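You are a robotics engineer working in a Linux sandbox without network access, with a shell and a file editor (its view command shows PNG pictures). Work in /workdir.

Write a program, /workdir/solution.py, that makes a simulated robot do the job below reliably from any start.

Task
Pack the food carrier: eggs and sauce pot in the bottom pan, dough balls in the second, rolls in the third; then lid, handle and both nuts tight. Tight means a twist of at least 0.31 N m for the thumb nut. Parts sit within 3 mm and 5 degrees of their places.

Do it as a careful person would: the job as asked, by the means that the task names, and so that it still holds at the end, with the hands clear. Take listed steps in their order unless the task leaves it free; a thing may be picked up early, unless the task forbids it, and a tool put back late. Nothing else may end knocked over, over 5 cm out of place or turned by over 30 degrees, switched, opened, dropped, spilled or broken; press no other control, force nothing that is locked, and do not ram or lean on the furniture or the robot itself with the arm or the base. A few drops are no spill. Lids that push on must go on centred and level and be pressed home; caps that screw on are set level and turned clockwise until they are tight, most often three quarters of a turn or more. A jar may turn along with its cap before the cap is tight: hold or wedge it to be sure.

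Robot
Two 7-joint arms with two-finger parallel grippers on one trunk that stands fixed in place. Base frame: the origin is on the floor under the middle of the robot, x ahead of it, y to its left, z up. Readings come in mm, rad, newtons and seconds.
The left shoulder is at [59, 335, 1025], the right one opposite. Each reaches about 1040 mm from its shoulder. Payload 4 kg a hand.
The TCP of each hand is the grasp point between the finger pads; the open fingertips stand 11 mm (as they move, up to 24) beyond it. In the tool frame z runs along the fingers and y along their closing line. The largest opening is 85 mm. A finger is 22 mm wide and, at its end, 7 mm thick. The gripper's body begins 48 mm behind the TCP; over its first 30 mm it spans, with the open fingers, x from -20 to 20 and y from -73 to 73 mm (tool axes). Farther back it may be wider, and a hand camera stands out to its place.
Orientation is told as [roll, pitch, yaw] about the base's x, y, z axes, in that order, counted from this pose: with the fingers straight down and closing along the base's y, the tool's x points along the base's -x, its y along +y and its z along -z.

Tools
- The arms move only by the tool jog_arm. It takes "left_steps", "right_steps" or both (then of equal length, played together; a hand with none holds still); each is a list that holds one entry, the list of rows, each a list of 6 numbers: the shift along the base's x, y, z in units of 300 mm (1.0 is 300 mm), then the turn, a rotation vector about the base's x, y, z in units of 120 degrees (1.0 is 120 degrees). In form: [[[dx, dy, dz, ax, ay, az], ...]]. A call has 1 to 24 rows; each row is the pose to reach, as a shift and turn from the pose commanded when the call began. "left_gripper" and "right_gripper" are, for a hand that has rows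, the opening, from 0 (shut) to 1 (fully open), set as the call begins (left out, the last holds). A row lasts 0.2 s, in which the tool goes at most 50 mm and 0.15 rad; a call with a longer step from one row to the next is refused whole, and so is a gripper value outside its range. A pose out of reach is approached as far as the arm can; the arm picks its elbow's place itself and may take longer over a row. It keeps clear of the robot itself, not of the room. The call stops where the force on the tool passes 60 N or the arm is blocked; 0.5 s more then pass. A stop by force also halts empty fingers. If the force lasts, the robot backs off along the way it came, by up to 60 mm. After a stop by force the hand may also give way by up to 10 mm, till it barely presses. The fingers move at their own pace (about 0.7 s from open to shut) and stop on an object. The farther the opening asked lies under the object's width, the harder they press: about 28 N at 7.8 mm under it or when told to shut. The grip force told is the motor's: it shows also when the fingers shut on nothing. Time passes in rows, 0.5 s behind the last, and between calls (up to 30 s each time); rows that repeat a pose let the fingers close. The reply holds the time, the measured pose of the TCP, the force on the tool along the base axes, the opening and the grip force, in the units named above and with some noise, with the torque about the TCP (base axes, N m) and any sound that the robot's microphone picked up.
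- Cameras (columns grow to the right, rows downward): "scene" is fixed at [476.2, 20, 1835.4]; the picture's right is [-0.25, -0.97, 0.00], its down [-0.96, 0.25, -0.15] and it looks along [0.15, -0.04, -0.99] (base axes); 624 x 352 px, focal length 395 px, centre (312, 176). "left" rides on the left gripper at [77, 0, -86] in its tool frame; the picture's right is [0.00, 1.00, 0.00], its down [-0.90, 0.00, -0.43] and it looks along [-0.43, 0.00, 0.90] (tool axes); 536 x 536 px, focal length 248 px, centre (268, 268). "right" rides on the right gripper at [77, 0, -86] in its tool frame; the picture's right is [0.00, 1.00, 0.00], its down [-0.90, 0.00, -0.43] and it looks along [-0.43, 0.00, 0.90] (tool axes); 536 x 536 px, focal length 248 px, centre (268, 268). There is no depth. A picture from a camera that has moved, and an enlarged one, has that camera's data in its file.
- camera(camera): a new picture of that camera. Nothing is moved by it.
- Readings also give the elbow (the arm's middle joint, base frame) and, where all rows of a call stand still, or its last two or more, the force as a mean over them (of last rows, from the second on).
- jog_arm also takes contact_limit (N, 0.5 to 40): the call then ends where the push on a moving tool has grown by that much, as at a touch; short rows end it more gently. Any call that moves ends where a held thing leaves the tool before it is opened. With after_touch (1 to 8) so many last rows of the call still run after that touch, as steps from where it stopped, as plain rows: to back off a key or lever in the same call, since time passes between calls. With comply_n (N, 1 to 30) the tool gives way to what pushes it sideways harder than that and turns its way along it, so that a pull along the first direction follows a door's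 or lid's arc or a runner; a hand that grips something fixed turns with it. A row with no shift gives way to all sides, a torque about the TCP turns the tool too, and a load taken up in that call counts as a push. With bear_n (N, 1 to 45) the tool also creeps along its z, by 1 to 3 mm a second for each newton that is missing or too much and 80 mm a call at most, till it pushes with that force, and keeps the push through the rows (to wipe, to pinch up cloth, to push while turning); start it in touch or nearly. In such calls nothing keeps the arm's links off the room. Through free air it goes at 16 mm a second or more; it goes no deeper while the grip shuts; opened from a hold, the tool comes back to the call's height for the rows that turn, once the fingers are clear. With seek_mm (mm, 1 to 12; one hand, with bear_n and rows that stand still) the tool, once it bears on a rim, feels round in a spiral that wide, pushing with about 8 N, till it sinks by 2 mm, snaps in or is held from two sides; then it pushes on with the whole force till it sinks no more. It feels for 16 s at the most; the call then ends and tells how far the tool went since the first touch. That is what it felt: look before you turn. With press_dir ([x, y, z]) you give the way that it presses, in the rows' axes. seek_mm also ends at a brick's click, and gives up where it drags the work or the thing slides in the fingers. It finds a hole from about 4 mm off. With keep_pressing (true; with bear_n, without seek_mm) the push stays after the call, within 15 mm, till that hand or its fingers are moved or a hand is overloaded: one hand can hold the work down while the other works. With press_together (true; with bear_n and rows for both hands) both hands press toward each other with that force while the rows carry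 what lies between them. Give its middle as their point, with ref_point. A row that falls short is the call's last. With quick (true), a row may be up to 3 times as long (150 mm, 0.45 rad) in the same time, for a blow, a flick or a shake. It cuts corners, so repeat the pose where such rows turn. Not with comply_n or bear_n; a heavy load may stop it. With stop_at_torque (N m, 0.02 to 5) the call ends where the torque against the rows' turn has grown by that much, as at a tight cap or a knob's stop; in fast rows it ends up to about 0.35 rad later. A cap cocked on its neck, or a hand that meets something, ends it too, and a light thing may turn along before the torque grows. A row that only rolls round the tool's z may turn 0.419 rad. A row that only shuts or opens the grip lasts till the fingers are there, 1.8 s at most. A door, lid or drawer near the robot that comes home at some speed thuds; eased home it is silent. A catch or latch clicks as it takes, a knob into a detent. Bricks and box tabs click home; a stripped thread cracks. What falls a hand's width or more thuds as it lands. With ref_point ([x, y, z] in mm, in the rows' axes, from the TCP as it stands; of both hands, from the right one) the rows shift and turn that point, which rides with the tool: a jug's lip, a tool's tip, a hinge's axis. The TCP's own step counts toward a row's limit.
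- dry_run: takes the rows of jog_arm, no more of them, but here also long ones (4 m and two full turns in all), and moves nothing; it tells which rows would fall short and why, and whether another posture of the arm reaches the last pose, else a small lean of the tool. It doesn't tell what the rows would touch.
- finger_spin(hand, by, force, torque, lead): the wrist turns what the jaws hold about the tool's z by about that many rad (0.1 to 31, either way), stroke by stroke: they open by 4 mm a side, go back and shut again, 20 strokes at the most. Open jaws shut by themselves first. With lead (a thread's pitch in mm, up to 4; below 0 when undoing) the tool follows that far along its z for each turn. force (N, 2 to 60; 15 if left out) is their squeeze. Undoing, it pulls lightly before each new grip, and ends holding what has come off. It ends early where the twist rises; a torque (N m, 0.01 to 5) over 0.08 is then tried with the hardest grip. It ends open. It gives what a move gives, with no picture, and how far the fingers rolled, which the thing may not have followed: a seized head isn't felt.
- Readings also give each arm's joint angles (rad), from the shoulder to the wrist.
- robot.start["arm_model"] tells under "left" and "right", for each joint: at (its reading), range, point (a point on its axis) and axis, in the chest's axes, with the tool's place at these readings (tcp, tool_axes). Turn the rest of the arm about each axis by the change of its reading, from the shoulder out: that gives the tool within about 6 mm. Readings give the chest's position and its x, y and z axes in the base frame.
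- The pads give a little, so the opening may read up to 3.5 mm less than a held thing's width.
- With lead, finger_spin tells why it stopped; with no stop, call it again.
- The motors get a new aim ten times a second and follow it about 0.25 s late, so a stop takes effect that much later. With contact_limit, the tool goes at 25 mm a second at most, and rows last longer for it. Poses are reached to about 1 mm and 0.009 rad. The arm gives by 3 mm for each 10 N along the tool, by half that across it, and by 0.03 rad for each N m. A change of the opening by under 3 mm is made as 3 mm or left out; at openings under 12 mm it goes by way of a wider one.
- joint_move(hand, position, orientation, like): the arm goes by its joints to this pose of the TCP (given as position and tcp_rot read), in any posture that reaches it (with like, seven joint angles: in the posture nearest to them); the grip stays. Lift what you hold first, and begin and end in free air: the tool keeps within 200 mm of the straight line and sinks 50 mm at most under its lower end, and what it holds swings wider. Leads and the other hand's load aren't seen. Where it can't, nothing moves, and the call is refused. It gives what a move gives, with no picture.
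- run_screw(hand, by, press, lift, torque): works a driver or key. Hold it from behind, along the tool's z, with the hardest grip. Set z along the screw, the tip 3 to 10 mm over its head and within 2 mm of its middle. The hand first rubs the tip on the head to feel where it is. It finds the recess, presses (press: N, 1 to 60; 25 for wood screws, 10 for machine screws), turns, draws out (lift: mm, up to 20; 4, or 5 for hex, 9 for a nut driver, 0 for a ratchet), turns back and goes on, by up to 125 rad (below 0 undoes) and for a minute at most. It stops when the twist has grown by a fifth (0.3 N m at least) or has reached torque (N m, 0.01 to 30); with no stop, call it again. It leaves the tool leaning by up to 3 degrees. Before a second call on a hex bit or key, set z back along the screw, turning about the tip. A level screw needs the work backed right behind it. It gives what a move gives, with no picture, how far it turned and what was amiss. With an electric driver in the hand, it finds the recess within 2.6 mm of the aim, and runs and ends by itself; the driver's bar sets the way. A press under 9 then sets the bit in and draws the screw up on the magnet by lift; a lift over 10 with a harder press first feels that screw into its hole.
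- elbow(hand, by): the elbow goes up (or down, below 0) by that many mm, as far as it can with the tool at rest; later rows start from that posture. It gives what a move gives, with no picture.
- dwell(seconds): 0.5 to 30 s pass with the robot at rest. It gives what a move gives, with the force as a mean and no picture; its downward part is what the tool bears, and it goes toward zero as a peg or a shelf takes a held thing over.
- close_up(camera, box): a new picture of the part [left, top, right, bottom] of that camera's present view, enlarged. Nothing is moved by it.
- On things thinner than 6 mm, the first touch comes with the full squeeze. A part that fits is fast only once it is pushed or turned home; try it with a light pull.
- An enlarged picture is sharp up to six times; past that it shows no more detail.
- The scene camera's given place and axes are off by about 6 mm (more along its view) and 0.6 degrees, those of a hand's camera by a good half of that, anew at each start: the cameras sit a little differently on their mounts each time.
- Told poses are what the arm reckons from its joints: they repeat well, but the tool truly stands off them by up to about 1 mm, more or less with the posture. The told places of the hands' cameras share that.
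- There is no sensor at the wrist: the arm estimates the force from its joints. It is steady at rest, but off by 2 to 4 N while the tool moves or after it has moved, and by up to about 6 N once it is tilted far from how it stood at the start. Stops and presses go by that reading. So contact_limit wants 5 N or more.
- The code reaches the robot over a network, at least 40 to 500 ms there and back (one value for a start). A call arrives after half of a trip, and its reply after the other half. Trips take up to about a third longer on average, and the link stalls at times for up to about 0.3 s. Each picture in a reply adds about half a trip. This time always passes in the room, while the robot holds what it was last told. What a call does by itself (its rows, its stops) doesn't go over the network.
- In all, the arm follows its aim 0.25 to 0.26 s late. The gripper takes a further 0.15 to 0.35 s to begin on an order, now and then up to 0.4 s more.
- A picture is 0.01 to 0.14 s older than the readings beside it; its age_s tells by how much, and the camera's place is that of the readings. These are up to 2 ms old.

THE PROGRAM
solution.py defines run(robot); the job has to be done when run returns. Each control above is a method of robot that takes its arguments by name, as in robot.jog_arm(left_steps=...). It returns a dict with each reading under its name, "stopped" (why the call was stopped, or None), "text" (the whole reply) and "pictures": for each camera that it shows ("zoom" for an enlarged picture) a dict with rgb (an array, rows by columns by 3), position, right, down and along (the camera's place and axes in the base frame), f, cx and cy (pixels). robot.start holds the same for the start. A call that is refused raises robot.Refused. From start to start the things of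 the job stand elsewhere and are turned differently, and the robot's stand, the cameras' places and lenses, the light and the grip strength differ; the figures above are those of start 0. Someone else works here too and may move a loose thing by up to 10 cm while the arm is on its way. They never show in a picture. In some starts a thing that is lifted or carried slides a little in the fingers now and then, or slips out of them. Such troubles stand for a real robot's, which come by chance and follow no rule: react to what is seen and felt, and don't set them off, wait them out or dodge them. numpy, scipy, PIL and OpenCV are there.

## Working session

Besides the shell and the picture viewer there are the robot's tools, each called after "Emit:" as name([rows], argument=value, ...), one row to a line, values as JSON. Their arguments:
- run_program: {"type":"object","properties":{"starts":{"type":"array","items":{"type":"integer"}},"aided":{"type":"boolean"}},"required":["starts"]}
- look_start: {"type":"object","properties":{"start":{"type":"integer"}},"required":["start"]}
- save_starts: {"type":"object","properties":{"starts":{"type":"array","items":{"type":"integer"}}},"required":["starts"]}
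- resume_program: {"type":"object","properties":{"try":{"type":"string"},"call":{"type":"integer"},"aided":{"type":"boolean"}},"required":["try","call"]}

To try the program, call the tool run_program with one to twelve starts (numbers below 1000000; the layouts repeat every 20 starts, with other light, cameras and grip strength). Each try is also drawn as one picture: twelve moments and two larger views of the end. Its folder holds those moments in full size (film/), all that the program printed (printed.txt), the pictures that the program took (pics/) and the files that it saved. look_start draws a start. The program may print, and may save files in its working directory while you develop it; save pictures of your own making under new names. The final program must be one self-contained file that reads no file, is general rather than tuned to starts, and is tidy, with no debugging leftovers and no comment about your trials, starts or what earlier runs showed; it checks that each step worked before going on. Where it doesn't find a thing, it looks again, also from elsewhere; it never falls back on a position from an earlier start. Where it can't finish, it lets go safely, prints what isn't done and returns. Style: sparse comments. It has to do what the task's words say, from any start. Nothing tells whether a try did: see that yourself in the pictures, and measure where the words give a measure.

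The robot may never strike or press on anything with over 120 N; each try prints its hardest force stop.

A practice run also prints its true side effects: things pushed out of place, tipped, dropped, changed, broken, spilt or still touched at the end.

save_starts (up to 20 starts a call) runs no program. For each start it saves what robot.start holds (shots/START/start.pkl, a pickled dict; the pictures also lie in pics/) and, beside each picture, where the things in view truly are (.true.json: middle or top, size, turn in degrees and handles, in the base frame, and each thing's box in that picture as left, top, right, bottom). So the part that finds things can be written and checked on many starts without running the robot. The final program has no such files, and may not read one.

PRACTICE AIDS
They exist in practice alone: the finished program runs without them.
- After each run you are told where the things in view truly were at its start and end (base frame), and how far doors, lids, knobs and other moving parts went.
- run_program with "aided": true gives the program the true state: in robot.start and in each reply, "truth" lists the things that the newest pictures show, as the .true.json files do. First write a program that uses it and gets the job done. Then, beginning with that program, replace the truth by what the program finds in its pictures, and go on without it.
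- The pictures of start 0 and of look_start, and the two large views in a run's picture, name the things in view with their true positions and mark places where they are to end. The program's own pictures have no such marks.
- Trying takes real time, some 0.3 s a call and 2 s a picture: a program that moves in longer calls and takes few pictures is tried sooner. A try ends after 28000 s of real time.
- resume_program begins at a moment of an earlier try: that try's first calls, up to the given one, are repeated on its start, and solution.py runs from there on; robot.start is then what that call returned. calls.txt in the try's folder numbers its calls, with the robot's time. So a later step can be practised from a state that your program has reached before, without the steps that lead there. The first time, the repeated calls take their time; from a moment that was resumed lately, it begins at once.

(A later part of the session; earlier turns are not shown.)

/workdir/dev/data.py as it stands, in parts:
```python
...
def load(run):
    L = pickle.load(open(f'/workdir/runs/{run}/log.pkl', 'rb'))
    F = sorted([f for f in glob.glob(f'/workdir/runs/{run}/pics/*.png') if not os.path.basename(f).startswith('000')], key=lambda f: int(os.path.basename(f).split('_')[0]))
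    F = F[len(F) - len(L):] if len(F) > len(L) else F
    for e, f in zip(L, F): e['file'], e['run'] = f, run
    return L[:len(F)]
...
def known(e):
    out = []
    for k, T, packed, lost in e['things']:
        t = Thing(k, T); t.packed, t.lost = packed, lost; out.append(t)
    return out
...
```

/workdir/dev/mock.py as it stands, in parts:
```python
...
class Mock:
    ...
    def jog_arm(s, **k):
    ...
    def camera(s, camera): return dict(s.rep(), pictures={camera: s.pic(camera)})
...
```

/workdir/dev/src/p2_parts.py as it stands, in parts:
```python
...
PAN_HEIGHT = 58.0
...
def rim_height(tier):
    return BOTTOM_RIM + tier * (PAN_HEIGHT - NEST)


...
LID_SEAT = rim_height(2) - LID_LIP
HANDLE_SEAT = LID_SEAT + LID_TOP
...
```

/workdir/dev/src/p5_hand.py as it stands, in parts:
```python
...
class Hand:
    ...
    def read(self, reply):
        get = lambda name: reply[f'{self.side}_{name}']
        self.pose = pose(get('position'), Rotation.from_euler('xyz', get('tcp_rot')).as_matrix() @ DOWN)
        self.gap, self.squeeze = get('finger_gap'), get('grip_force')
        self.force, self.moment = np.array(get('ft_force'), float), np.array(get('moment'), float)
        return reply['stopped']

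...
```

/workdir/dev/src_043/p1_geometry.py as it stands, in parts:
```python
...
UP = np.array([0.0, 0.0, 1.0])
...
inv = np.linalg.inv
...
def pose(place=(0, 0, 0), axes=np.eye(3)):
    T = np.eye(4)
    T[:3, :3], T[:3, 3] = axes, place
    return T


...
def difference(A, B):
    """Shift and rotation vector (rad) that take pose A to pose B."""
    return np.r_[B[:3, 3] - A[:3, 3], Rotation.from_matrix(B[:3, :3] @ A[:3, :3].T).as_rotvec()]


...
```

```bash
cd /workdir; cat > dev/t_proud.py <<'E'
exec(open('/workdir/dev/data.py').read())
import collections
R=collections.defaultdict(list)
for d in sorted(glob.glob('/workdir/runs/04[01467]_*')):
    L=pickle.load(open(d+'/log.pkl','rb'))
    for i,e in enumerate(L[:-1]):
        if 'sink_to' in e['tag'] and not e['zoom'] and L[i+1]['side']==e['side']:
            K=known(e); c=[t for t in K if t.kind=='carrier'][0]; tier=sum(t.kind=='pan' and t.packed for t in K)+1
            seat={'pan':rim_height(tier)-PAN_HEIGHT,'lid':LID_SEAT,'handle':HANDLE_SEAT}[e['load']]
            off=difference(c.pose@pose(seat*UP),e['tool']@inv(L[i+1]['grip']))
            R[e['load'],tier if e['load']=='pan' else 0].append((round(off[2],1),d[-12:-9]+d[-3:]))
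for k,v in R.items():
    v.sort(); print(k,[float(a) for a,b in v],v[-3:])
E
python3 dev/t_proud.py
```

```text
('pan', 1) [0.1, 0.1, 0.1, 0.1, 0.2, 0.3, 0.3, 0.3, 0.3, 0.3, 0.4, 0.5, 0.5, 0.5, 0.5, 0.5, 0.5, 0.5, 0.6, 0.7, 0.7, 0.7, 0.9, 0.9, 1.0, 1.3, 1.3, 1.4, 3.0, 3.8, 95.9] [(np.float64(3.0), '040214'), (np.float64(3.8), '040214'), (np.float64(95.9), '040216')]
('pan', 2) [-0.2, -0.2, 0.0, 0.0, 0.1, 0.2, 0.2, 0.2, 0.2, 0.3, 0.3, 0.3, 0.3, 0.3, 0.3, 0.4, 0.4, 0.5, 0.5, 0.5, 0.6, 0.6, 0.6, 0.6, 0.8, 0.9, 1.7, 1.9, 2.6, 2.8, 3.2, 3.5, 3.5, 3.5, 3.6, 3.8] [(np.float64(3.5), '040214'), (np.float64(3.6), '040214'), (np.float64(3.8), '040214')]
('lid', 0) [0.2, 0.3, 0.4, 0.4, 0.5, 0.6, 0.6, 0.6, 0.7, 0.7, 0.8, 0.8, 0.8, 0.8, 0.9, 0.9, 0.9, 0.9, 0.9, 1.0, 1.0, 1.1, 1.4, 1.5, 1.7, 2.0, 2.2] [(np.float64(1.7), '040211'), (np.float64(2.0), '046224'), (np.float64(2.2), '040214')]
('handle', 0) [-1.4, -1.2, -1.1, -0.6, -0.3, -0.2, -0.2, -0.1, -0.1, 0.0, 0.4, 0.4, 0.4, 0.5, 0.6, 0.7, 0.7, 0.8, 1.4, 1.7, 1.7, 1.9, 2.0, 2.1, 2.3, 2.7, 2.8, 3.7, 3.8, 3.9, 4.5, 4.6, 4.6, 4.7, 5.1] [(np.float64(4.6), '041221'), (np.float64(4.7), '041221'), (np.float64(5.1), '046224')]
```

```bash
cd /workdir; cat > solution.py <<'E'
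import numpy as np
def show(robot, r):
    T = robot.camera(camera='left')['truth']; T = T if isinstance(T, list) else T['things']
    print(r.get('left_position'), r.get('left_ft_force'), r.get('stopped'), [(t['centre'], t['tilt'], t['foot_top_z']) for t in T if 'pan' in t['name']])
def run(robot):
    show(robot, robot.start)
    a = np.radians(np.arange(8) * 45)
    rows = [[1.6 * np.cos(x) / 300, 1.6 * np.sin(x) / 300, -1.5 / 300, 0, 0, 0] for x in a] + [[0, 0, -1.5 / 300, 0, 0, 0]] * 2
    show(robot, robot.jog_arm(left_steps=[rows]))
    show(robot, robot.jog_arm(left_steps=[[[0] * 6]], left_gripper=24 / 85))
    show(robot, robot.jog_arm(left_steps=[[[0, 0, k / 30, 0, 0, 0] for k in (1, 2, 3)]]))
E
```

```text
(no output)
```

Emit:
resume_program(try="047_start216", call=189, aided=true)

```text
start 216: the program ran to its end; ended at 303 s after 7 calls; force stops 0; side effects: none; picture: runs/048_start216/film.png
truly, at the start (base frame, mm): stacking pan middle [629.0, 305.0, 757.0], turned -90.0 degrees; stacking pan middle [799.0, 305.0, 757.0], turned -90.0 degrees; boiled egg middle [594.0, -113.0, 748.0], turned -88.0 degrees; boiled egg middle [594.0, -198.0, 748.0], turned -88.0 degrees; sauce pot middle [594.0, -280.0, 747.0], turned -90.0 degrees; dough ball middle [678.0, -107.0, 745.0], turned -84.0 degrees; dough ball middle [678.0, -182.0, 745.0], turned -84.0 degrees; dough ball middle [678.0, -257.0, 745.0], turned -84.0 degrees; knotted roll middle [674.0, -345.0, 748.0], turned -90.0 degrees; knotted roll middle [764.0, -345.0, 748.0], turned -90.0 degrees; carrier lid middle [804.0, -175.0, 742.0], turned -90.0 degrees; carrier handle middle [744.0, 450.0, 763.0], turned 0.0 degrees; thumb nut middle [614.0, 140.0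, 736.0], turned -90.0 degrees; thumb nut middle [614.0, 75.0, 736.0], turned -90.0 degrees; carrier parts board middle [714.0, 40.0, 725.0], turned -90.0 degrees
truly, at the end (base frame, mm): stacking pan middle [789.0, 39.0, 871.0], turned -90.0 degrees; stacking pan middle [790.0, 39.0, 818.0], turned -90.0 degrees; knotted roll middle [674.0, -345.0, 748.0], turned -90.0 degrees; knotted roll middle [764.0, -345.0, 748.0], turned -90.0 degrees; carrier lid middle [804.0, -175.0, 742.0], turned -90.0 degrees; carrier handle middle [744.0, 450.0, 763.0], turned 0.0 degrees; thumb nut middle [614.0, 140.0, 736.0], turned -90.0 degrees; thumb nut middle [614.0, 75.0, 736.0], turned -90.0 degrees; bottom pan middle [789.0, 40.0, 839.0], turned -90.0 degrees; carrier parts board middle [714.0, 40.0, 725.0], turned -90.0 degrees; food carrier leaflet middle [993.0, 136.0, 853.0], turned -89.0 degrees
[759.5, 100.5, 904.7] [-4.1, 0.2, 4.0] None [([789.0, 40.0, 873.0], 0, [843.0, 902.0]), ([790.0, 39.0, 818.0], 0, [789.0, 847.0]), ([789.0, 40.0, 839.0], 0, [728.0, 949.0])]
[760.2, 99.7, 902.6] [-1.6, 0.3, 2.7] None [([790.0, 39.0, 871.0], 0, [842.0, 900.0]), ([790.0, 39.0, 818.0], 0, [789.0, 847.0]), ([789.0, 40.0, 839.0], 0, [728.0, 949.0])]
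[760.2, 99.7, 902.6] [-1.2, 0.9, -0.9] None [([789.0, 39.0, 871.0], 0, [842.0, 900.0]), ([790.0, 39.0, 818.0], 0, [789.0, 847.0]), ([789.0, 40.0, 839.0], 0, [728.0, 949.0])]
[759.5, 100.2, 928.4] [1.0, 1.1, -1.9] None [([789.0, 39.0, 871.0], 0, [842.0, 900.0]), ([790.0, 39.0, 818.0], 0, [789.0, 847.0]), ([789.0, 40.0, 839.0], 0, [728.0, 949.0])]
```

```bash
cd /workdir; ls; ls dev dev/src; wc -l dev/src/*; cat dev/build.sh; cat dev/ed.py
```

```text
__pycache__
dev
pics
runs
shots
solution.py
start0
tmp
dev:
ba.py
base.py
base2.py
build.sh
calib.py
data.py
ed.py
gripmodel.py
kin.py
lint.py
mock.py
mont.py
off.py
par.sh
res.py
solution_023.py
src
src_018
src_023
src_025
src_029
src_039
src_043
t_c2.py
t_cam.py
t_carrier.py
t_clear.py
t_find.py
t_held.py
t_holds.py
t_holds2.py
t_mc.py
t_packed.py
t_plan.py
t_plan2.py
t_proud.py
t_push.py
t_refit.py
t_refit2.py
t_rods.py
t_scatter.py
t_sq.py
t_x.py
tr.py
x_soft.py
x_soft2.py
x_soft3.py
x_soft4.py
x_soft5.py
x_soft6.py
x_twist.py

dev/src:
d_log.py
p1_geometry.py
p2_parts.py
p3_camera.py
p4_vision.py
p5_hand.py
p6_job.py
t4_truth.py
   90 dev/src/d_log.py
  101 dev/src/p1_geometry.py
  124 dev/src/p2_parts.py
  141 dev/src/p3_camera.py
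  414 dev/src/p4_vision.py
  190 dev/src/p5_hand.py
  677 dev/src/p6_job.py
   92 dev/src/t4_truth.py
 1829 total
#!/bin/bash
# usage: build.sh truth|dev|final
cd /workdir/dev/src
case $1 in
truth) cat p1_*.py p2_*.py p3_*.py t4_truth.py p5_*.py p6_*.py d_log.py;;
dev) cat p1_*.py p2_*.py p3_*.py p4_*.py p5_*.py p6_*.py d_log.py;;
final) cat p1_*.py p2_*.py p3_*.py p4_*.py p5_*.py p6_*.py;;
esac > /workdir/solution.py
python3 -m py_compile /workdir/solution.py && wc -l /workdir/solution.py
def sub(f, pairs):
    f='/workdir/dev/src/'+f
    s=open(f).read()
    for a,b in pairs:
        if isinstance(a,tuple):
            assert s.count(a[0])==1,(a,s.count(a[0]))
            i=s.index(a[0]); j=s.index(a[1],i) if a[1] else len(s)
            s=s[:i]+b+s[j:]
        else:
            assert s.count(a)==1,(a,s.count(a))
            s=s.replace(a,b)
    open(f,'w').write(s)
```

```bash
cd /workdir; cat dev/src/p6_job.py
```

```text
# ---------------------------------------------------------------- grips

KIT = {'carrier': 1, 'pan': 2, 'lid': 1, 'handle': 1, 'nut': 2, 'egg': 2, 'pot': 1, 'ball': 3, 'roll': 2}
MENU = [('pot', 'egg', 'egg'), ('ball', 'ball', 'ball'), ('roll', 'roll')]

# Turns that leave a thing the same to the fingers.
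SYMMETRY = {'egg': 180, 'pot': 15, 'ball': 15, 'roll': 180, 'pan': 180, 'lid': 15, 'handle': 180, 'nut': 30}
# The hand's heading to the food's length, width, height of the pinch, its place on the pads, drop.
PINCH = {'egg': (0, 42, 21, (3, 6), 4), 'pot': (0, 42, 29, (3, 7), 1),
         'ball': (0, 40, 19, (3, 6), 8), 'roll': (90, 62, 17, (1, 6), 10)}
# How far above its seat a part may seem to stand.
PROUD = {'pan': 2.2, 'lid': 2.5, 'handle': 3.2}
STROKE = 75.0
TIGHT = 0.35
SPOTS = np.array([(x, y, 0) for x, y in product(range(-45, 46, 3), repeat=2) if np.hypot(x, y) < 47])
NEAR_MISSES = [(0, 0), *1.4 * way(np.array([0, 180, 60, 240, 120, 300]))[:, :2]]


def girth(kind):
    points = ring(1, 0, 24)
    points /= norm(points, 3 if kind == 'roll' else 2, axis=1)[:, None]
    return np.vstack([points, 0 * UP]) * FOOD[kind] + 20 * UP


def food_grip(kind, pitch):
    """A grip is the tool's pose in the frame of the thing."""
    yaw, width, height, (aside, deep), _ = PINCH[kind]
    axes = aim(yaw, pitch)
    return pose(height * UP + axes @ [aside, 0, deep - fingertip(width)], axes)


def pan_grip(angle, yaw, pitch):
    roll = 0.8 * np.sign(wrap(angle - yaw))
    return pose(67.3 * way(angle) + 6.4 * way(yaw) + (PAN_HEIGHT + 4) * UP, aim(yaw, pitch, roll))


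def lid_grip(yaw, pitch):
    return pose(22 * UP, aim(yaw, pitch)) @ pose(-15 * UP)


def handle_grip(yaw, pitch, roll):
    return pose(63 * UP, aim(yaw, pitch, roll)) @ pose(-12 * UP)


def nut_grip(yaw):
    return pose(7.5 * UP - 3 * way(yaw), aim(yaw, 30)) @ pose(-fingertip(29) * UP)


# ---------------------------------------------------------------- the job

class Job:
    def __init__(self, robot):
        self.hands = [Hand(robot, side) for side in ('left', 'right')]
        self.things, self.blocked = [], []
        self.todo = ['eggs and sauce pot', 'second pan', 'dough balls', 'third pan', 'rolls', 'lid', 'handle', 'nuts']

    # ------------------------------------------------------------ what is where

    def all(self, kind, packed=None):
        return [t for t in self.things if t.kind == kind and packed in (None, t.packed)]

    @property
    def carrier(self):
        return self.all('carrier')[0]

    @property
    def tier(self):
        return len(self.all('pan', packed=True))

    @property
    def stage(self):
        return sum(len(self.all(kind, packed=True)) for kind in ('pan', 'lid', 'handle'))

    @property
    def level(self):
        return self.carrier.place[2]

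    def on_carrier(self, x=0.0, y=0.0, z=0.0, yaw=0.0):
        return self.carrier.pose @ upright((x, y, z), yaw)

    def carrier_is_at(self, T):
        """Takes a new pose of the carrier, and with it of all that is packed."""
        change = T @ inv(self.carrier.pose)
        for thing in self.things:
            thing.pose = change @ thing.pose if thing.packed else at_height(thing.pose, T[2, 3])

    def see_carrier(self, view, afresh=False):
        self.carrier_is_at(find_carrier(view, self.carrier, self.stage, afresh))

    def note(self, *views):
        """Brings the loose things up to date with pictures."""
        for thing in self.things:
            plain = [v for v in views if not (thing.packed or thing.lost) and in_plain_view(v, thing, self.things)]
            if plain:
                T = refit(thing, min(plain, key=lambda v: norm(v.place - thing.place)))
                thing.pose, thing.lost = (thing.pose, True) if T is None else (T, False)
        for new in find_things(views, self.missing(), self.level, [t for t in self.things if not t.lost]):
            lost = [t for t in self.all(new.kind) if t.lost]
            if lost:
                thing = min(lost, key=lambda t: norm(t.place - new.place))
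                thing.pose, thing.lost = new.pose, False
            elif new.kind in self.missing():
                self.things.append(new)

    def missing(self):
        return [kind for kind in KIT if sum(not t.lost for t in self.all(kind)) < KIT[kind]]

    def note_carrier(self, views):
        """Finds the carrier for the first time, and by it the board's height and colour."""
        T = spot_carrier(views, 0, range(660, 780, 15))
        if T is not None:
            self.things.append(Thing('carrier', T))
            self.carrier.packed = True
            for hand, view in zip(self.hands, views):
                hand.tint = view.tint = board_tint(view, self.carrier)

    def survey(self):
        """Looks over the table, from further places while a part is missing."""
        for x, y in ((0, 0), (40, -130), (90, 60), (-70, 0), (20, 130)):
            for hand in self.hands:
                self.travel(hand, shifted(hand.station, (x, y * np.sign(hand.shoulder[1]), 0)), 85)
            views = [hand.look() for hand in self.hands]
            if not self.things:
                self.note_carrier(views)
            if self.things:
                self.note(*views)
            if not self.missing():
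                break
        if not self.things:
            raise Trouble('the carrier is not to be seen')

    def nearest_hand(self, place):
        return min(self.hands, key=lambda hand: norm(hand.shoulder - place))

    # ------------------------------------------------------------ getting about

    def room(self, hand, poses, gap=None, but=None):
        """How far the hand and its load stay from everything else at these poses."""
        others = [t for t in self.things if t is not hand.load and t is not but]
        return clearance(carried(np.asarray(poses), hand.points(gap)), others)

    def travel(self, hand, goal, gap=None):
        """Goes up, across and down by the shortest clear way."""
        if apart(hand.pose, goal) < 8:
            return hand.move(goal, gap=gap, rest=1)
        widest = max(hand.gap, gap or 0)
        if widest > hand.gap + 2 and self.room(hand, [hand.pose], widest)[0] < 4:
            self.travel(hand, goal)
            return hand.set_gap(gap)
        front = np.zeros(3)
        if self.all('carrier'):
            front = self.carrier.pose[:3, 1] * -150 * np.sign(self.carrier.pose[0, 1])
        routes = []
        for z in np.arange(min(hand.place[2], goal[2, 3]), 1110, 25):
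            a, b = (at_height(T, max(z, T[2, 3])) for T in (hand.pose, goal))
            for via in ([], [shifted(a, front)], [shifted(b, front)], [shifted(a, front), shifted(b, front)]):
                route = [hand.pose, a, *via, b, goal]
                routes.append((sum(norm(p[:3, 3] - q[:3, 3]) for p, q in zip(route, route[1:])), route))
        best, chosen = min(1.0, self.room(hand, [hand.pose], widest)[0] - 0.5), None
        for _, route in sorted(routes, key=lambda r: r[0]):
            poses = np.array(route[1:2] + divided(route[1:-1], 12))
            spare = hand.spare_reach(poses[norm(poses[:, :3, 3] - hand.place, axis=1) > 20]).min(initial=0)
            room = min(self.room(hand, poses, widest).min(), spare + 19) if spare > -19 else best
            if room > best:
                best, chosen = room, route
            if room > 12:
                break
        if chosen is None:
            raise Trouble(f'no clear way for the {hand.side} hand')
        if hand.load:
            chosen = self.kept_low(hand, chosen)
        hand.move(*chosen[1:], gap=gap, step=30 if hand.load else 45, rest=1)

    def kept_low(self, hand, route):
        """The route, with the load just above the loose things till it has to rise."""
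        _, first, second, *rest = route
        poses = np.array([first] + divided([first, second], 12))
        tops = [t.place[2] + t.height for t in self.things if not t.packed and t is not hand.load
                and norm(poses[:, :2, 3] - t.place[:2], axis=1).min() < 250]
        lowest = carried(first, hand.points())[:, 2].min()
        drop = np.clip(lowest - max(tops, default=0) - 13, 0, first[2, 3] - hand.place[2])
        clear = np.cumprod([(self.room(hand, shifted(poses, -k * drop * UP)) > (25 if k < 1 else 12))
                            for k in (0.2, 0.4, 0.6, 0.8, 1)], 1).all(0)
        if drop < 20 or clear.sum() < 4:
            return route
        last = poses[clear.sum() - 2]
        return [hand.pose, shifted(first, -drop * UP), shifted(last, -drop * UP), last, second, *rest]

    def view_from_above(self, hand, place, height, back=30):
        """Brings the camera about that high over a place."""
        options = []
        for up, more, turn in product((0, 30, 60, 100, 150), range(0, 200, 20), (0, -20, 20)):
            yaw = np.clip(hand.bearing(place), 130, 230) + turn
            camera = place + (height + up) * UP + (back + more) * way(yaw)
            axes = aim(yaw, LOOKING_DOWN)
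            options.append((up + more + abs(turn), pose(camera - axes @ CAMERA[:3, 3], axes)))
        for _, T in sorted(options, key=lambda o: o[0]):
            if hand.spare_reach(T) > 3 and self.room(hand, [T])[0] > 13:
                return self.travel(hand, T)
        raise Trouble('no place to look from')

    def make_way(self, hand):
        for other in self.hands:
            if other is not hand and norm(other.place - other.station[:3, 3]) > 10:
                self.travel(other, other.station)

    # ------------------------------------------------------------ picking up

    def choose_grip(self, hand, thing, plans):
        """The first plan (goal, grip) that also suits the thing where it lies."""
        gap = GAPS[thing.kind][0]
        options = []
        for rank, (goal, grip) in enumerate(plans):
            poses = np.array([thing.pose @ upright((0, 0, 0), turn) @ grip
                              for turn in range(0, 360, SYMMETRY[thing.kind])])
            poses = poses[hand.reaches(poses) & hand.reaches(shifted(poses, 60 * UP))]
            if len(poses):
                off = abs(wrap(heading(poses[:, :3, 1].T) - 90 - hand.bearing(thing.place)))
                room = self.room(hand, poses, gap, but=thing)
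                options += zip(np.minimum(room, 7) - 0.01 * off - 0.15 * rank, room, poses, repeat(goal), repeat(grip))
        options = [o for o in options if o[1] > 0]
        if not options:
            raise Trouble(f'no way to take the {thing.kind}')
        return max(options, key=lambda o: o[0])[2:]

    def pick(self, hand, thing, plans):
        """Takes the thing, looking at it again on the way down. Returns the goal that goes with the grip."""
        wide = GAPS[thing.kind][0]
        for _ in range(6):
            if thing.lost:
                self.view_from_above(hand, thing.place, 330)
                self.note(hand.look())
            if thing.lost:
                raise Trouble(f'the {thing.kind} is gone')
            T = self.choose_grip(hand, thing, plans)[0]
            lowest = carried(T, hand_points(wide))[:, 2].min()
            self.travel(hand, shifted(T, max(self.level + 85 - lowest, 45) * UP), wide)
            was = thing.place
            self.note(hand.look())
            if thing.lost or norm(thing.place - was) > 12:
                continue
            T, goal, grip = self.choose_grip(hand, thing, plans)
            self.travel(hand, shifted(T, (thing.place[2] + thing.height + 8 - lowest) * UP))
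            again = refit(thing, hand.look())
            if again is None:
                thing.lost = True
                continue
            T = again @ inv(thing.pose) @ T
            thing.pose = again
            hand.move(at_height(T, hand.place[2]))
            if hand.lower(hand.place[2] - T[2, 3], limit=5):
                if hand.take(thing.kind):
                    hand.load, hand.grip = thing, grip
                    hand.rise(30, step=10)
                    return goal
                hand.set_gap(wide)
            hand.rise(60)
        raise Trouble(f'could not take the {thing.kind}')

    def let_go(self, hand, packed=True):
        thing, hand.load = hand.load, None
        thing.pose, thing.packed = hand.held, packed
        hand.set_gap(GAPS[thing.kind][2])
        return thing

    def next_loose(self, kind):
        if not any(not t.lost for t in self.all(kind, packed=False)):
            self.survey()
        loose = [t for t in self.all(kind, packed=False) if not t.lost]
        if not loose:
            raise Trouble(f'no {kind} to be seen')
        return min(loose, key=lambda t: norm(t.place - self.carrier.place))

    # ------------------------------------------------------------ food

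    def look_into_pan(self, hand):
        """Finds the carrier again, and the food in its top pan."""
        floor, found = floor_height(self.tier), []
        for viewer in sorted(self.hands, key=lambda other: other is not hand):
            self.make_way(viewer)
            self.view_from_above(viewer, self.on_carrier(z=floor)[:3, 3], 230)
            self.see_carrier(viewer.look())
            view = viewer.look(self.on_carrier(z=floor + 30)[:3, 3], 2)
            found = max(find_packed_food(view, self.on_carrier(z=floor), MENU[self.tier]), found, key=len)
            if len(found) >= len(self.packed_food()):
                break
        self.make_way(hand)
        for kind in set(MENU[self.tier]):
            here = [f for f in found if f.kind == kind]
            for thing in sorted(self.all(kind), key=lambda t: (not t.packed, not t.lost)):
                if here:
                    thing.pose, thing.packed, thing.lost = here.pop().pose, True, False
                elif thing.packed:
                    thing.packed, thing.lost = False, True

    def room_in_pan(self, points, but=None):
        """How far each set of points stays from the top pan's wall and from what is packed."""
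        floor = self.on_carrier(z=floor_height(self.tier))[:3, 3]
        packed = [t for t in self.things if t.packed and t is not but and t.place[2] + t.height > floor[2] + 10]
        to_wall = np.where(points[..., 2] < self.level + rim_height(self.tier),
                           68 - norm((points - floor)[..., :2], axis=-1), 99)
        return np.minimum(to_wall.min(-1), clearance(points, packed))

    def packed_food(self):
        return [t for t in self.things if t.packed and t.kind in MENU[self.tier]]

    def food_plans(self, hand, kind, least):
        """Places in the top pan with room for the food and the fingers, the best first."""
        turn, *_, drop = PINCH[kind]
        count = len(self.packed_food())
        middle = self.on_carrier(z=floor_height(self.tier))[:3, 3]
        above = (self.level + rim_height(self.tier) + 8 - middle[2] - drop) * UP
        bearing = hand.bearing(middle)
        # The first piece goes to the near wall, the second to the far one, the last where most room is left.
        side, enough = (93 * count, 3) if count < len(MENU[self.tier]) - 1 else (-107, 20)
< truncated lines 316-351 >
...on + 0.3 * min(spare, 7) - 0.02 * (abs(turn) + pitch + askew), path[0], path[-1]

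    def make_room(self, hand):
        options = [push for food in self.packed_food() for push in self.pushes(hand, food)
                   if all(apart(push[1], T) > 12 for T in self.blocked)]
        if not options:
            return
        _, start, end = max(options, key=lambda o: o[0])
        self.travel(hand, shifted(start, 50 * UP), 0)
        if hand.lower(50, limit=5):
            hand.follow([end], step=3, contact_limit=5)
        if norm(hand.place - end[:3, 3]) > norm(start[:3, 3] - end[:3, 3]) - 8:
            self.blocked.append(start)
        hand.rise(start[2, 3] + 50 - hand.place[2], step=10)
        self.travel(hand, hand.station)
        hand.set_gap(60)
        self.look_into_pan(hand)

    def pack(self, kind, count):
        if len(self.all(kind, packed=True)) >= count:
            return
        food = self.next_loose(kind)
        hand = self.nearest_hand(food.place)
        self.make_way(hand)
        for least in (2.5, 2, 0, -2):
            plans = self.food_plans(hand, kind, least)
            if plans:
                break
            self.make_room(hand)
        else:
            raise Trouble(f'no room for the {kind}')
        goal = inv(self.carrier.pose) @ self.pick(hand, food, plans)
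        above = at_height(goal, rim_height(self.tier) + 14)
        self.travel(hand, self.carrier.pose @ above @ hand.grip)
        self.see_carrier(hand.look().without(carried(hand.held, food.hull())))
        self.travel(hand, self.carrier.pose @ above @ hand.grip)
        hand.lower(above[2, 3] - goal[2, 3], limit=5)
        if hand.held[2, 3] > self.level + goal[2, 3] + 8:
            hand.rise(self.level + above[2, 3] - hand.held[2, 3], step=10)
            raise Trouble(f'the {kind} did not go into the pan')
        self.let_go(hand)
        hand.rise(above[2, 3] - goal[2, 3], step=10)
        self.look_into_pan(hand)
        if len(self.all(kind, packed=True)) < count:
            raise Trouble(f'the {kind} is not in the pan')

    # ------------------------------------------------------------ pans, lid and handle

    def measure_carrier(self, hand):
        self.make_way(hand)
        for again, (height, back) in enumerate([(140, 20), (170, 60), (120, 90)]):
            self.view_from_above(hand, self.on_carrier(z=ROD_TIP)[:3, 3], height, back)
            self.see_carrier(hand.look(), afresh=again > 1)
            T = find_rods([hand.look(self.on_carrier(x, 0, ROD_TIP)[:3, 3], 4) for x in (-ROD, ROD)], self.carrier)
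            if T is not None:
                return self.carrier_is_at(T)
        raise Trouble('the rod tips are not to be seen')

    def usable(self, hand, seat, grips, kind, hover):
        """The plans whose grips the arm reaches from the hover down to the seat."""
        goal, above = self.on_carrier(z=seat), self.on_carrier(z=hover)
        points = hand_points(GAPS[kind][2])
        return [(goal, g) for g in grips if hand.reaches(goal @ g) and hand.reaches(above @ g)
                and clearance(carried(goal @ g, points), [self.carrier]) > 5]

    def line_up(self, hand, target):
        """Brings the load to a pose, measuring how it sits in the fingers."""
        for _ in range(3):
            hand.see_load()
            hand.settle(target @ hand.grip)
            before = hand.grip
            hand.see_load()
            d = difference(hand.pose @ inv(before), hand.held)
            if norm(d[:2]) < 0.5 and norm(d[3:]) < 0.01:
                break

    def sink_to(self, hand, seat, step):
        """Lowers the load till it bears. Returns whether it then sits on its seat."""
        hand.lower(hand.held[2, 3] - self.level - seat + 4, limit=8, step=step)
        hand.see_load()
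        off = difference(self.on_carrier(z=seat), hand.held)
        return off[2] < PROUD[hand.load.kind] and norm(off[3:5]) < np.radians(3)

    def thread_on(self, hand, seat):
        """Slides the load down both rods to its seat."""
        kind = hand.load.kind
        hover = ROD_TIP - HOLE_TOP[kind] + 13
        self.travel(hand, self.on_carrier(z=hover + 8) @ hand.grip)
        for x, y, turn in ((0, 0, 0), (0, 0, 0.8), (0, 0, -0.8), (0, 1.4, 0), (0, -1.4, 0), (1.4, 0, 0), (-1.4, 0, 0)):
            self.line_up(hand, self.on_carrier(x, y, hover, turn))
            before = hand.grip
            if hand.lower(20, limit=5, step=2):
                hand.see_load()
                if norm(difference(before, hand.grip)[3:]) < 0.03 and self.sink_to(hand, seat, 6):
                    return
            hand.move(self.on_carrier(x, y, hover + 4, turn) @ hand.grip, step=8)
        raise Trouble(f'the {kind} does not go down the rods')

    def leave_seated(self, hand, seat):
        thing = self.let_go(hand)
        thing.pose = self.on_carrier(z=seat)
        hand.rise(35, step=10)

    def check_seat(self, kind, seat):
        hand = min(self.hands, key=lambda hand: norm(hand.place - self.carrier.place))
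        self.view_from_above(hand, self.on_carrier(z=seat + self.all(kind)[0].height)[:3, 3], 170)
        view = hand.look()
        self.see_carrier(view)
        if not is_seated(view, kind, self.on_carrier(z=seat)):
            raise Trouble(f'the {kind} is not seen on its seat')

    def stack_pan(self, tier):
        seat = rim_height(tier) - PAN_HEIGHT
        if self.tier < tier:
            pan = self.next_loose('pan')
            hand = self.nearest_hand(pan.place)
            self.measure_carrier(hand)
            bearing = hand.bearing(self.carrier.place) - self.carrier.yaw
            grips = [pan_grip(bearing + side * off, bearing + side * (off - 90), pitch)
                     for pitch, off, side in product((26, 32), (47, 57, 37, 27, 67), (1, -1))]
            self.pick(hand, pan, self.usable(hand, seat, grips, 'pan', ROD_TIP - EAR_TOP + 20))
            self.thread_on(hand, seat)
            self.leave_seated(hand, seat)
        self.check_seat('pan', seat)

    def put_lid(self):
        if self.all('lid', packed=True):
            return self.check_seat('lid', LID_SEAT)
        lid = self.next_loose('lid')
        hand = self.nearest_hand(lid.place)
        self.measure_carrier(hand)
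        bearing = hand.bearing(lid.place) - self.carrier.yaw
        grips = [lid_grip(bearing + turn, pitch) for turn, pitch in product((0, -15, 15, -30, 30), (28, 33))]
        self.pick(hand, lid, self.usable(hand, LID_SEAT, grips, 'lid', LID_SEAT + 30))
        self.travel(hand, self.on_carrier(z=LID_SEAT + 25) @ hand.grip)
        for x, y in NEAR_MISSES:
            self.line_up(hand, self.on_carrier(x, y, LID_SEAT + 11))
            if self.sink_to(hand, LID_SEAT, 2):
                self.leave_seated(hand, LID_SEAT)
                return self.check_seat('lid', LID_SEAT)
            hand.rise(12, step=6)
        raise Trouble('the lid does not go into the pan')

    def put_handle(self):
        if not self.all('handle', packed=True):
            handle = self.next_loose('handle')
            hand = self.nearest_hand(handle.place)
            self.measure_carrier(hand)
            grips = [handle_grip(yaw, pitch, roll) for pitch, roll, yaw in product((6, 12), (-25, 25), (0, 180))]
            self.pick(hand, handle, self.usable(hand, HANDLE_SEAT, grips, 'handle', ROD_TIP - BAR_TOP + 20))
            self.thread_on(hand, HANDLE_SEAT)
            self.leave_seated(hand, HANDLE_SEAT)
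        self.check_seat('handle', HANDLE_SEAT)

    # ------------------------------------------------------------ nuts

    def rod_of(self, hand):
        return ROD * np.sign(self.carrier.pose[1, 0] * hand.shoulder[1])

    def nut_of(self, hand):
        rod = self.on_carrier(self.rod_of(hand))[:3, 3]
        return next((t for t in self.all('nut', packed=True) if norm((t.place - rod)[:2]) < 30), None)

    def start_nut(self, hand):
        """Fetches a nut and sets it on this hand's rod."""
        if self.nut_of(hand):
            return
        self.measure_carrier(hand)
        tip = self.on_carrier(self.rod_of(hand), 0, ROD_TIP)[:3, 3]
        nut = min([self.next_loose('nut')] + [t for t in self.all('nut', packed=False) if not t.lost],
                  key=lambda t: norm(t.place - hand.shoulder))
        yaw = hand.bearing(tip)
        self.pick(hand, nut, [(upright(tip, yaw), nut_grip(0))])
        self.travel(hand, upright(tip + 20 * UP, yaw) @ hand.grip)
        for x, y in NEAR_MISSES:
            self.line_up(hand, upright(tip + (x, y, 5), yaw))
            hand.lower(5 + NUT_HEIGHT + 3, limit=5, step=2)
            if hand.held[2, 3] < tip[2] - 10:
                self.let_go(hand)
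                # The thread takes the nut once its top is level with the rod's.
                nut.pose = upright(tip - NUT_HEIGHT * UP, nut.yaw)
                return hand.back_off(50)
            hand.rise(8, step=4)
        raise Trouble('the nut does not go on its rod')

    def nut_hold(self, hand, nut, lead):
        """The grip on two flats of the nut whose heading is nearest to lead past the shoulder's."""
        yaw = hand.bearing(nut.place) + lead
        return upright(nut.place, yaw + wrap(nut.yaw - yaw, 30)) @ nut_grip(0)

    def see_nut(self, hand, slack=0.0):
        """Measures this hand's nut. Returns how far its flats have turned, within 15 degrees."""
        nut = self.nut_of(hand)
        seen = fit_nut(hand.look(nut.place + NUT_HEIGHT * UP, 3), nut.pose)
        turned = wrap(heading(seen[:3, 0]) - nut.yaw, 30)
        place = at_height(seen, nut.place[2])[:3, 3]
        nut.pose = upright(place if norm(place - nut.place) > slack else nut.place, nut.yaw + turned)
        return turned

    def reach_for_nut(self, hand, lead):
        nut = self.nut_of(hand)
        self.travel(hand, self.nut_hold(hand, nut, lead) @ pose(-45 * UP), GAPS['nut'][2])
        self.see_nut(hand)
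        T = self.nut_hold(hand, nut, lead)
        hand.move(T @ pose(-40 * UP))
        if not hand.follow([T], step=5, contact_limit=6):
            raise Trouble('the fingers landed on the nut')
        self.take_nut(hand, lead)

    def take_nut(self, hand, lead):
        nut = self.nut_of(hand)
        hand.set_gap(GAPS['nut'][2])
        T = self.nut_hold(hand, nut, lead)
        turn = wrap(heading(T[:3, 1]) - heading(hand.pose[:3, 1]))
        start = shifted(hand.pose, -nut.place)
        hand.move(*[upright(nut.place, turn * k / 10) @ start for k in range(1, 10) if abs(turn) > 8], T, rest=1)
        hand.set_gap(0)
        if not 25 < hand.gap < 33:
            raise Trouble('the fingers missed the nut')

    def stroke(self, hand):
        """Turns the nut on, and ends holding it from this hand's side.
        Returns whether the nut stayed put, and whether the twist rose to that of a tight nut."""
        nut = self.nut_of(hand)
        if hand.side == 'left':
            self.take_nut(hand, STROKE / 2)
        sink = np.clip(nut.place[2] - self.level - NUT_SEAT, 0, PITCH * STROKE / 360)
        undone = hand.swing(nut.place, -STROKE, sink, stop_at_torque=TIGHT)
        if undone:
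            hand.swing(nut.place, undone)
        stuck = abs(self.see_nut(hand, slack=2)) < 4
        nut.pose = shifted(nut.pose, -sink * (not stuck) * UP)
        if hand.side == 'right':
            self.take_nut(hand, STROKE / 2)
        return stuck, bool(undone)

    def tighten(self):
        """The hands turn their nuts in turn, so that one of them always holds the carrier still."""
        leads = dict(zip(self.hands, (-STROKE / 2, STROKE / 2)))
        for hand in self.hands:
            self.reach_for_nut(hand, leads[hand])
        stuck, felt = dict.fromkeys(self.hands, 0), dict.fromkeys(self.hands, False)
        for hand in self.hands * 40:
            if stuck[hand] < (2 if felt[hand] else 5):
                stayed, rose = self.stroke(hand)
                stuck[hand], felt[hand] = (stuck[hand] + 1, felt[hand] or rose) if stayed else (0, False)
        for hand in self.hands:
            hand.set_gap(GAPS['nut'][2])
        for hand in self.hands:
            hand.back_off(50)
        if min(stuck.values()) < 2 or not all(felt.values()):
            raise Trouble('a nut does not come tight')
        if max(self.nut_of(hand).place[2] for hand in self.hands) > self.level + NUT_SEAT + 2.5:
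            raise Trouble('a nut binds above its seat')

    # ------------------------------------------------------------ the whole

    def put_down(self, hand):
        """Sets the load back where it was taken."""
        self.travel(hand, shifted(hand.load.pose @ hand.grip, 40 * UP))
        hand.lower(42, limit=5)
        self.let_go(hand, packed=False)
        hand.rise(60)

    def free_hands(self):
        for hand in self.hands:
            hand.set_gap(hand.asked)
            if hand.load and hand.holds():
                self.put_down(hand)
            elif hand.load:
                hand.set_gap(GAPS[hand.load.kind][2])
                hand.load.lost, hand.load = True, None
            elif hand.asked < 20:
                hand.set_gap(hand.gap + 10)

    def recover(self):
        """Frees the hands and finds everything again; lost food may have fallen into the pan."""
        self.free_hands()
        if self.stage < 3 and any(t.lost and t.kind in MENU[self.tier] for t in self.things):
            self.look_into_pan(self.nearest_hand(self.carrier.place))
        self.survey()

    def attempt(self, step, *args):
        for tries in range(5):
            try:
                if tries:
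                    self.recover()
                return step(*args)
            except Trouble as trouble:
                if tries == 4:
                    raise
                print(f'{self.todo[0]}: {trouble}; trying again')

    def work(self):
        for hand in self.hands:
            hand.unfold()
        self.survey()
        self.attempt(self.measure_carrier, self.nearest_hand(self.next_loose('pot').place))
        for tier, foods in enumerate(MENU):
            if tier:
                self.attempt(self.stack_pan, tier)
                self.todo.pop(0)
            for i, kind in enumerate(foods):
                self.attempt(self.pack, kind, foods[:i + 1].count(kind))
            self.todo.pop(0)
        for step in (self.put_lid, self.put_handle):
            self.attempt(step)
            self.todo.pop(0)
        for hand in self.hands:
            self.attempt(self.start_nut, hand)
        self.attempt(self.tighten)
        self.todo.pop(0)

    def withdraw(self):
        self.free_hands()
        for hand in self.hands:
            self.travel(hand, hand.station, 85)


def run(robot):
    job = Job(robot)
    for part in (job.work, job.withdraw):
        try:
            part()
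        except (Trouble, robot.Refused) as trouble:
            print(f'Stopped: {trouble}')
    print('Not done: ' + ', '.join(job.todo) if job.todo else 'The carrier is packed.')
```

```bash
cd /workdir; cat dev/src/p5_hand.py; sed -n 312,355p dev/src/p6_job.py
```

```text
# ---------------------------------------------------------------- the hands

WRIST = 309.5
SPAN = 724.0
ARM_POSTURE = [-0.2, 0.8, -0.6, 1.3, 0.5, 1.2, -0.4]
LOOKING_DOWN = 25.5
# Openings to reach round a thing, to hold it and to let it go.
GAPS = {'egg': (62, 36, 47), 'pot': (62, 36, 47), 'ball': (64, 40.7, 47), 'roll': (85, 60, 72),
        'pan': (24, 0, 24), 'lid': (45, 0, 45), 'handle': (30, 0, 30), 'nut': (44, 0, 38)}


class Hand:
    def __init__(self, robot, side):
        self.robot, self.side = robot, side
        start = robot.start
        self.shoulder = np.add(start['chest position'], start['arm_model'][side]['point'][1])
        self.station = pose((540, 0.8 * self.shoulder[1], 1010), aim(180, LOOKING_DOWN))
        self.mount = camera_mount(start['pictures'][side])
        self.load, self.grip, self.asked = None, None, 85.0
        self.offsets, self.tint = [], np.zeros(2)
        self.read(start)
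        self.tool_pose(start['pictures'][side])

    def read(self, reply):
        get = lambda name: reply[f'{self.side}_{name}']
        self.pose = pose(get('position'), Rotation.from_euler('xyz', get('tcp_rot')).as_matrix() @ DOWN)
        self.gap, self.squeeze = get('finger_gap'), get('grip_force')
        self.force, self.moment = np.array(get('ft_force'), float), np.array(get('moment'), float)
        return reply['stopped']

    @property
    def place(self):
        return self.pose[:3, 3]

    @property
    def held(self):
        """The pose of the load."""
        return self.pose @ inv(self.grip)

    def tool_pose(self, picture):
        """The tool's pose at a picture, less the steady offset of the camera's told place."""
        T = pose(picture['position'], np.array([picture[k] for k in ('right', 'down', 'along')]).T) @ inv(CAMERA)
        self.offsets.append(T[:3, 3] - self.place)
        return shifted(T, -np.median(self.offsets, 0))

    def look(self, at=None, zoom=1):
        if at is None:
            picture = self.robot.camera(camera=self.side)['pictures'][self.side]
        else:
            local = carried(inv(self.pose @ self.mount), [at])[0]
            half = MIDDLE / zoom
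            u, v = np.clip(MIDDLE + FOCAL * local[:2] / local[2], half, 2 * MIDDLE - half)
            box = [float(x) for x in (u - half, v - half, u + half, v + half)]
            picture = self.robot.close_up(camera=self.side, box=box)['pictures']['zoom']
        return View(picture, self.tool_pose(picture), self.mount, self.gap, self.tint)

    def see_load(self):
        """Measures how the load sits in the fingers."""
        kind, held = self.load.kind, self.held
        if kind == 'nut':
            seen = fit_nut(self.look(held[:3, 3] + NUT_HEIGHT * UP, 3), held)
            seen = seen @ upright((0, 0, 0), heading((inv(seen) @ held)[:, 0]))
        elif kind == 'lid':
            seen = fit_held([self.look()], kind, held, self.pose)
        else:
            holes = carried(held, [(x, 0, HOLE_TOP[kind]) for x in (-ROD, ROD)])
            far = holes[carried(inv(self.pose), holes)[:, 0].argmax()]
            seen = fit_held([self.look(far, 3), self.look()], kind, held, self.pose)
        self.grip = inv(seen) @ self.pose

    def spare_reach(self, T):
        wrist = T[..., :3, 3] - WRIST * T[..., :3, 2]
        return np.where(T[..., 1, 1] < 0.1, SPAN - norm(wrist - self.shoulder, axis=-1), -SPAN)

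    def reaches(self, T):
        return self.spare_reach(T) > 0

    def bearing(self, place):
        """The heading from a place to this arm's shoulder."""
        return heading(self.shoulder - place) % 360

    def points(self, gap=None):
        """Points on the hand and what it holds, in the tool frame."""
        points = hand_points(self.gap if gap is None else gap)
        return np.vstack([points, carried(inv(self.grip), self.load.hull())]) if self.load else points

    def unfold(self):
        """Turns the hand round, so that its camera faces the work."""
        T = pose(self.station[:3, 3], aim(180, 5))
        self.read(self.robot.joint_move(hand=self.side, position=T[:3, 3].tolist(), like=ARM_POSTURE,
                                        orientation=Rotation.from_matrix(T[:3, :3] @ DOWN).as_euler('xyz').tolist()))

    def jog(self, rows, gap=None, **options):
        scale = np.repeat([300, np.radians(120)], 3)
        options[f'{self.side}_steps'] = [(np.array(rows) / scale).tolist()]
        if gap is not None:
            self.asked = gap
            options[f'{self.side}_gripper'] = float(np.clip(gap / 85, 0, 1))
        return self.read(self.robot.jog_arm(**options))

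    def set_gap(self, gap):
        self.jog([np.zeros(6)], gap)

    def pinch(self, gap):
        """Closes on something soft and waits till the fingers are at rest. Returns their force."""
        self.set_gap(gap)
        forces = []
        for _ in range(12):
            before = self.gap
            at_rest = not self.jog(np.zeros((3, 6))) and abs(self.gap - before) < 0.7 and self.squeeze < 6
            forces = forces + [self.squeeze] if at_rest else []
            if len(forces) == 2:
                return np.mean(forces)
        return 0.0

    def take(self, kind):
        """Closes the fingers, on soft food no further than it needs. Returns whether they hold."""
        wide, shut, _ = GAPS[kind]
        if kind not in SOFT:
            self.set_gap(shut)
            return self.holds()
        for gap in shut - np.array([0, 0.8, 1.6, 2.6, 4, 5.5, 7]):
            if self.pinch(gap) > 0.5:
                return True
            self.set_gap(wide)
        return False

    def holds(self):
        if self.asked < 20:
            return self.gap > 2
        if self.squeeze < 0.5 and self.load and self.load.kind in SOFT:
            return fills_grip(self.look(), self.load.kind, self.held)
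        return self.squeeze >= 0.5

    def follow(self, path, gap=None, step=45.0, rest=0, **options):
        """Moves through the poses. Returns False where a touch ended the move."""
        for _ in range(12):
            todo = divided([self.pose] + list(path), step)
            rows = [difference(self.pose, T) for T in (todo + todo[-1:] * rest)[:24]]
            stop = self.jog(rows, gap, **options)
            gap = None
            if self.load and not self.holds():
                raise Trouble(f'the {self.load.kind} slipped out')
            if stop and 'held thing' not in stop:
                return False
            if not stop and len(todo) <= 24:
                return True
            nearest = np.argmin([apart(self.pose, T) for T in todo])
            path = todo[min(nearest + 1, len(todo) - 1):]
        return False

    def move(self, *path, **options):
        if not self.follow(path, **options):
            raise Trouble(f'the {self.side} hand met something')

    def settle(self, T, within=0.3):
        """Comes down to a pose from just above, so that the joints' friction acts as on the way on."""
        for _ in range(4):
            self.move(shifted(T, 6 * UP), T, step=3.5, rest=1)
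            d = difference(self.pose, T)
            if norm(d[:2]) < within and norm(d[3:]) < within / 60:
                break

    def lower(self, by, limit=6.0, step=5.0):
        """Goes straight down. Returns False where it touched something first.
        The joints' friction can pass for a touch, so it has to come twice at one height."""
        goal, touch = shifted(self.pose, -by * UP), np.inf
        while not self.follow([goal], step=step, contact_limit=limit):
            if touch - self.place[2] < 3:
                return False
            touch = self.place[2]
        return True

    def rise(self, by, step=20.0):
        self.move(shifted(self.pose, by * UP), step=step)

    def back_off(self, by):
        self.move(self.pose @ pose(-by * UP), step=15)

    def swing(self, axis, angle, sink=0.0, **options):
        """Turns the hand about an upright axis. Returns the angle that a stop left undone."""
        count = int(np.ceil(abs(angle) / 7.6))
        start, before = shifted(self.pose, -axis), heading(self.pose[:3, 1])
        shares = np.minimum(np.arange(1, count + 2) / count, 1)
        stop = self.jog([difference(start, upright(-sink * k * UP, angle * k) @ start) for k in shares], **options)
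        if stop and 'torque' not in stop:
            raise Trouble(f'the {self.side} hand was stopped in its turn')
        return wrap(before + angle - heading(self.pose[:3, 1])) if stop else 0


        above = (self.level + rim_height(self.tier) + 8 - middle[2] - drop) * UP
        bearing = hand.bearing(middle)
        # The first piece goes to the near wall, the second to the far one, the last where most room is left.
        side, enough = (93 * count, 3) if count < len(MENU[self.tier]) - 1 else (-107, 20)
        wish = way(bearing + side * np.sign(bearing - 180))
        points = hand_points(GAPS[kind][2])
        plans = []
        for yaw in bearing + np.arange(-50, 51, 10):
            goals = shifted(np.tile(upright(middle + drop * UP, yaw - turn), (len(SPOTS), 1, 1)), SPOTS)
            for_food = self.room_in_pan(carried(goals, girth(kind) - drop * UP))
            for pitch in (18, 22, 26, 30):
                grip = food_grip(kind, pitch)
                ok = (for_food > least) & hand.reaches(shifted(goals @ grip, above))
                if ok.any():
                    posed = carried(goals[ok] @ grip, points)
                    room = np.minimum(self.room_in_pan(posed), for_food[ok])
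                    cramped = (room < least) | (clearance(posed, [self.carrier]) < 2)
                    score = np.minimum(room, enough) + 0.1 * SPOTS[ok] @ wish - 0.01 * pitch - 99 * cramped
                    plans.append((score.max(), goals[ok][score.argmax()], grip))
        plans = sorted([p for p in plans if p[0] > -50], key=lambda p: -p[0])
        return [p[1:] for p in plans if p[0] > plans[0][0] - 2.5][:10]

    def pushes(self, hand, food):
        """Ways to push food aside with the shut fingers: the room won, where they begin and end."""
        points = hand_points(0)
        spots = (SPOTS + self.on_carrier(z=floor_height(self.tier) + 20)[:3, 3])[:, None]
        room = self.room_in_pan(spots, but=food)
        for angle in range(0, 360, 15):
            steps = np.arange(0, 80, 2.0)[:, None] * way(angle)
            free = self.room_in_pan(carried(food.pose, girth(food.kind)) + steps[:, None], but=food)
            far = steps[max(np.argmax(free < min(free[0], 5) - 0.5) - 1, 0)]
            won = np.minimum(room, food.distance(spots - far)[:, 0]).max()
            for turn, pitch in product((0, -15, 15, -30, 30), (24, 28, 32, 36)) if norm(far) > 6 else ():
                T = pose(food.place + 19 * UP, aim(hand.bearing(food.place) + turn, pitch)) @ pose(-fingertip(0) * UP)
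                touch = steps[np.argmax(food.distance(carried(T, points) - steps[:, None]).min(1) > 0)]
                path = np.array([shifted(T, s - touch) for s in line(-5 * way(angle), far, 8)])
                spare = self.room_in_pan(carried(path, points), but=food).min()
                if spare > 3 and hand.reaches(shifted(path, 50 * UP)).all():
                    askew = abs(wrap(angle - hand.bearing(food.place) - turn, 180))
                    yield won + 0.3 * min(spare, 7) - 0.02 * (abs(turn) + pitch + askew), path[0], path[-1]

    def make_room(self, hand):
        options = [push for food in self.packed_food() for push in self.pushes(hand, food)
                   if all(apart(push[1], T) > 12 for T in self.blocked)]
```

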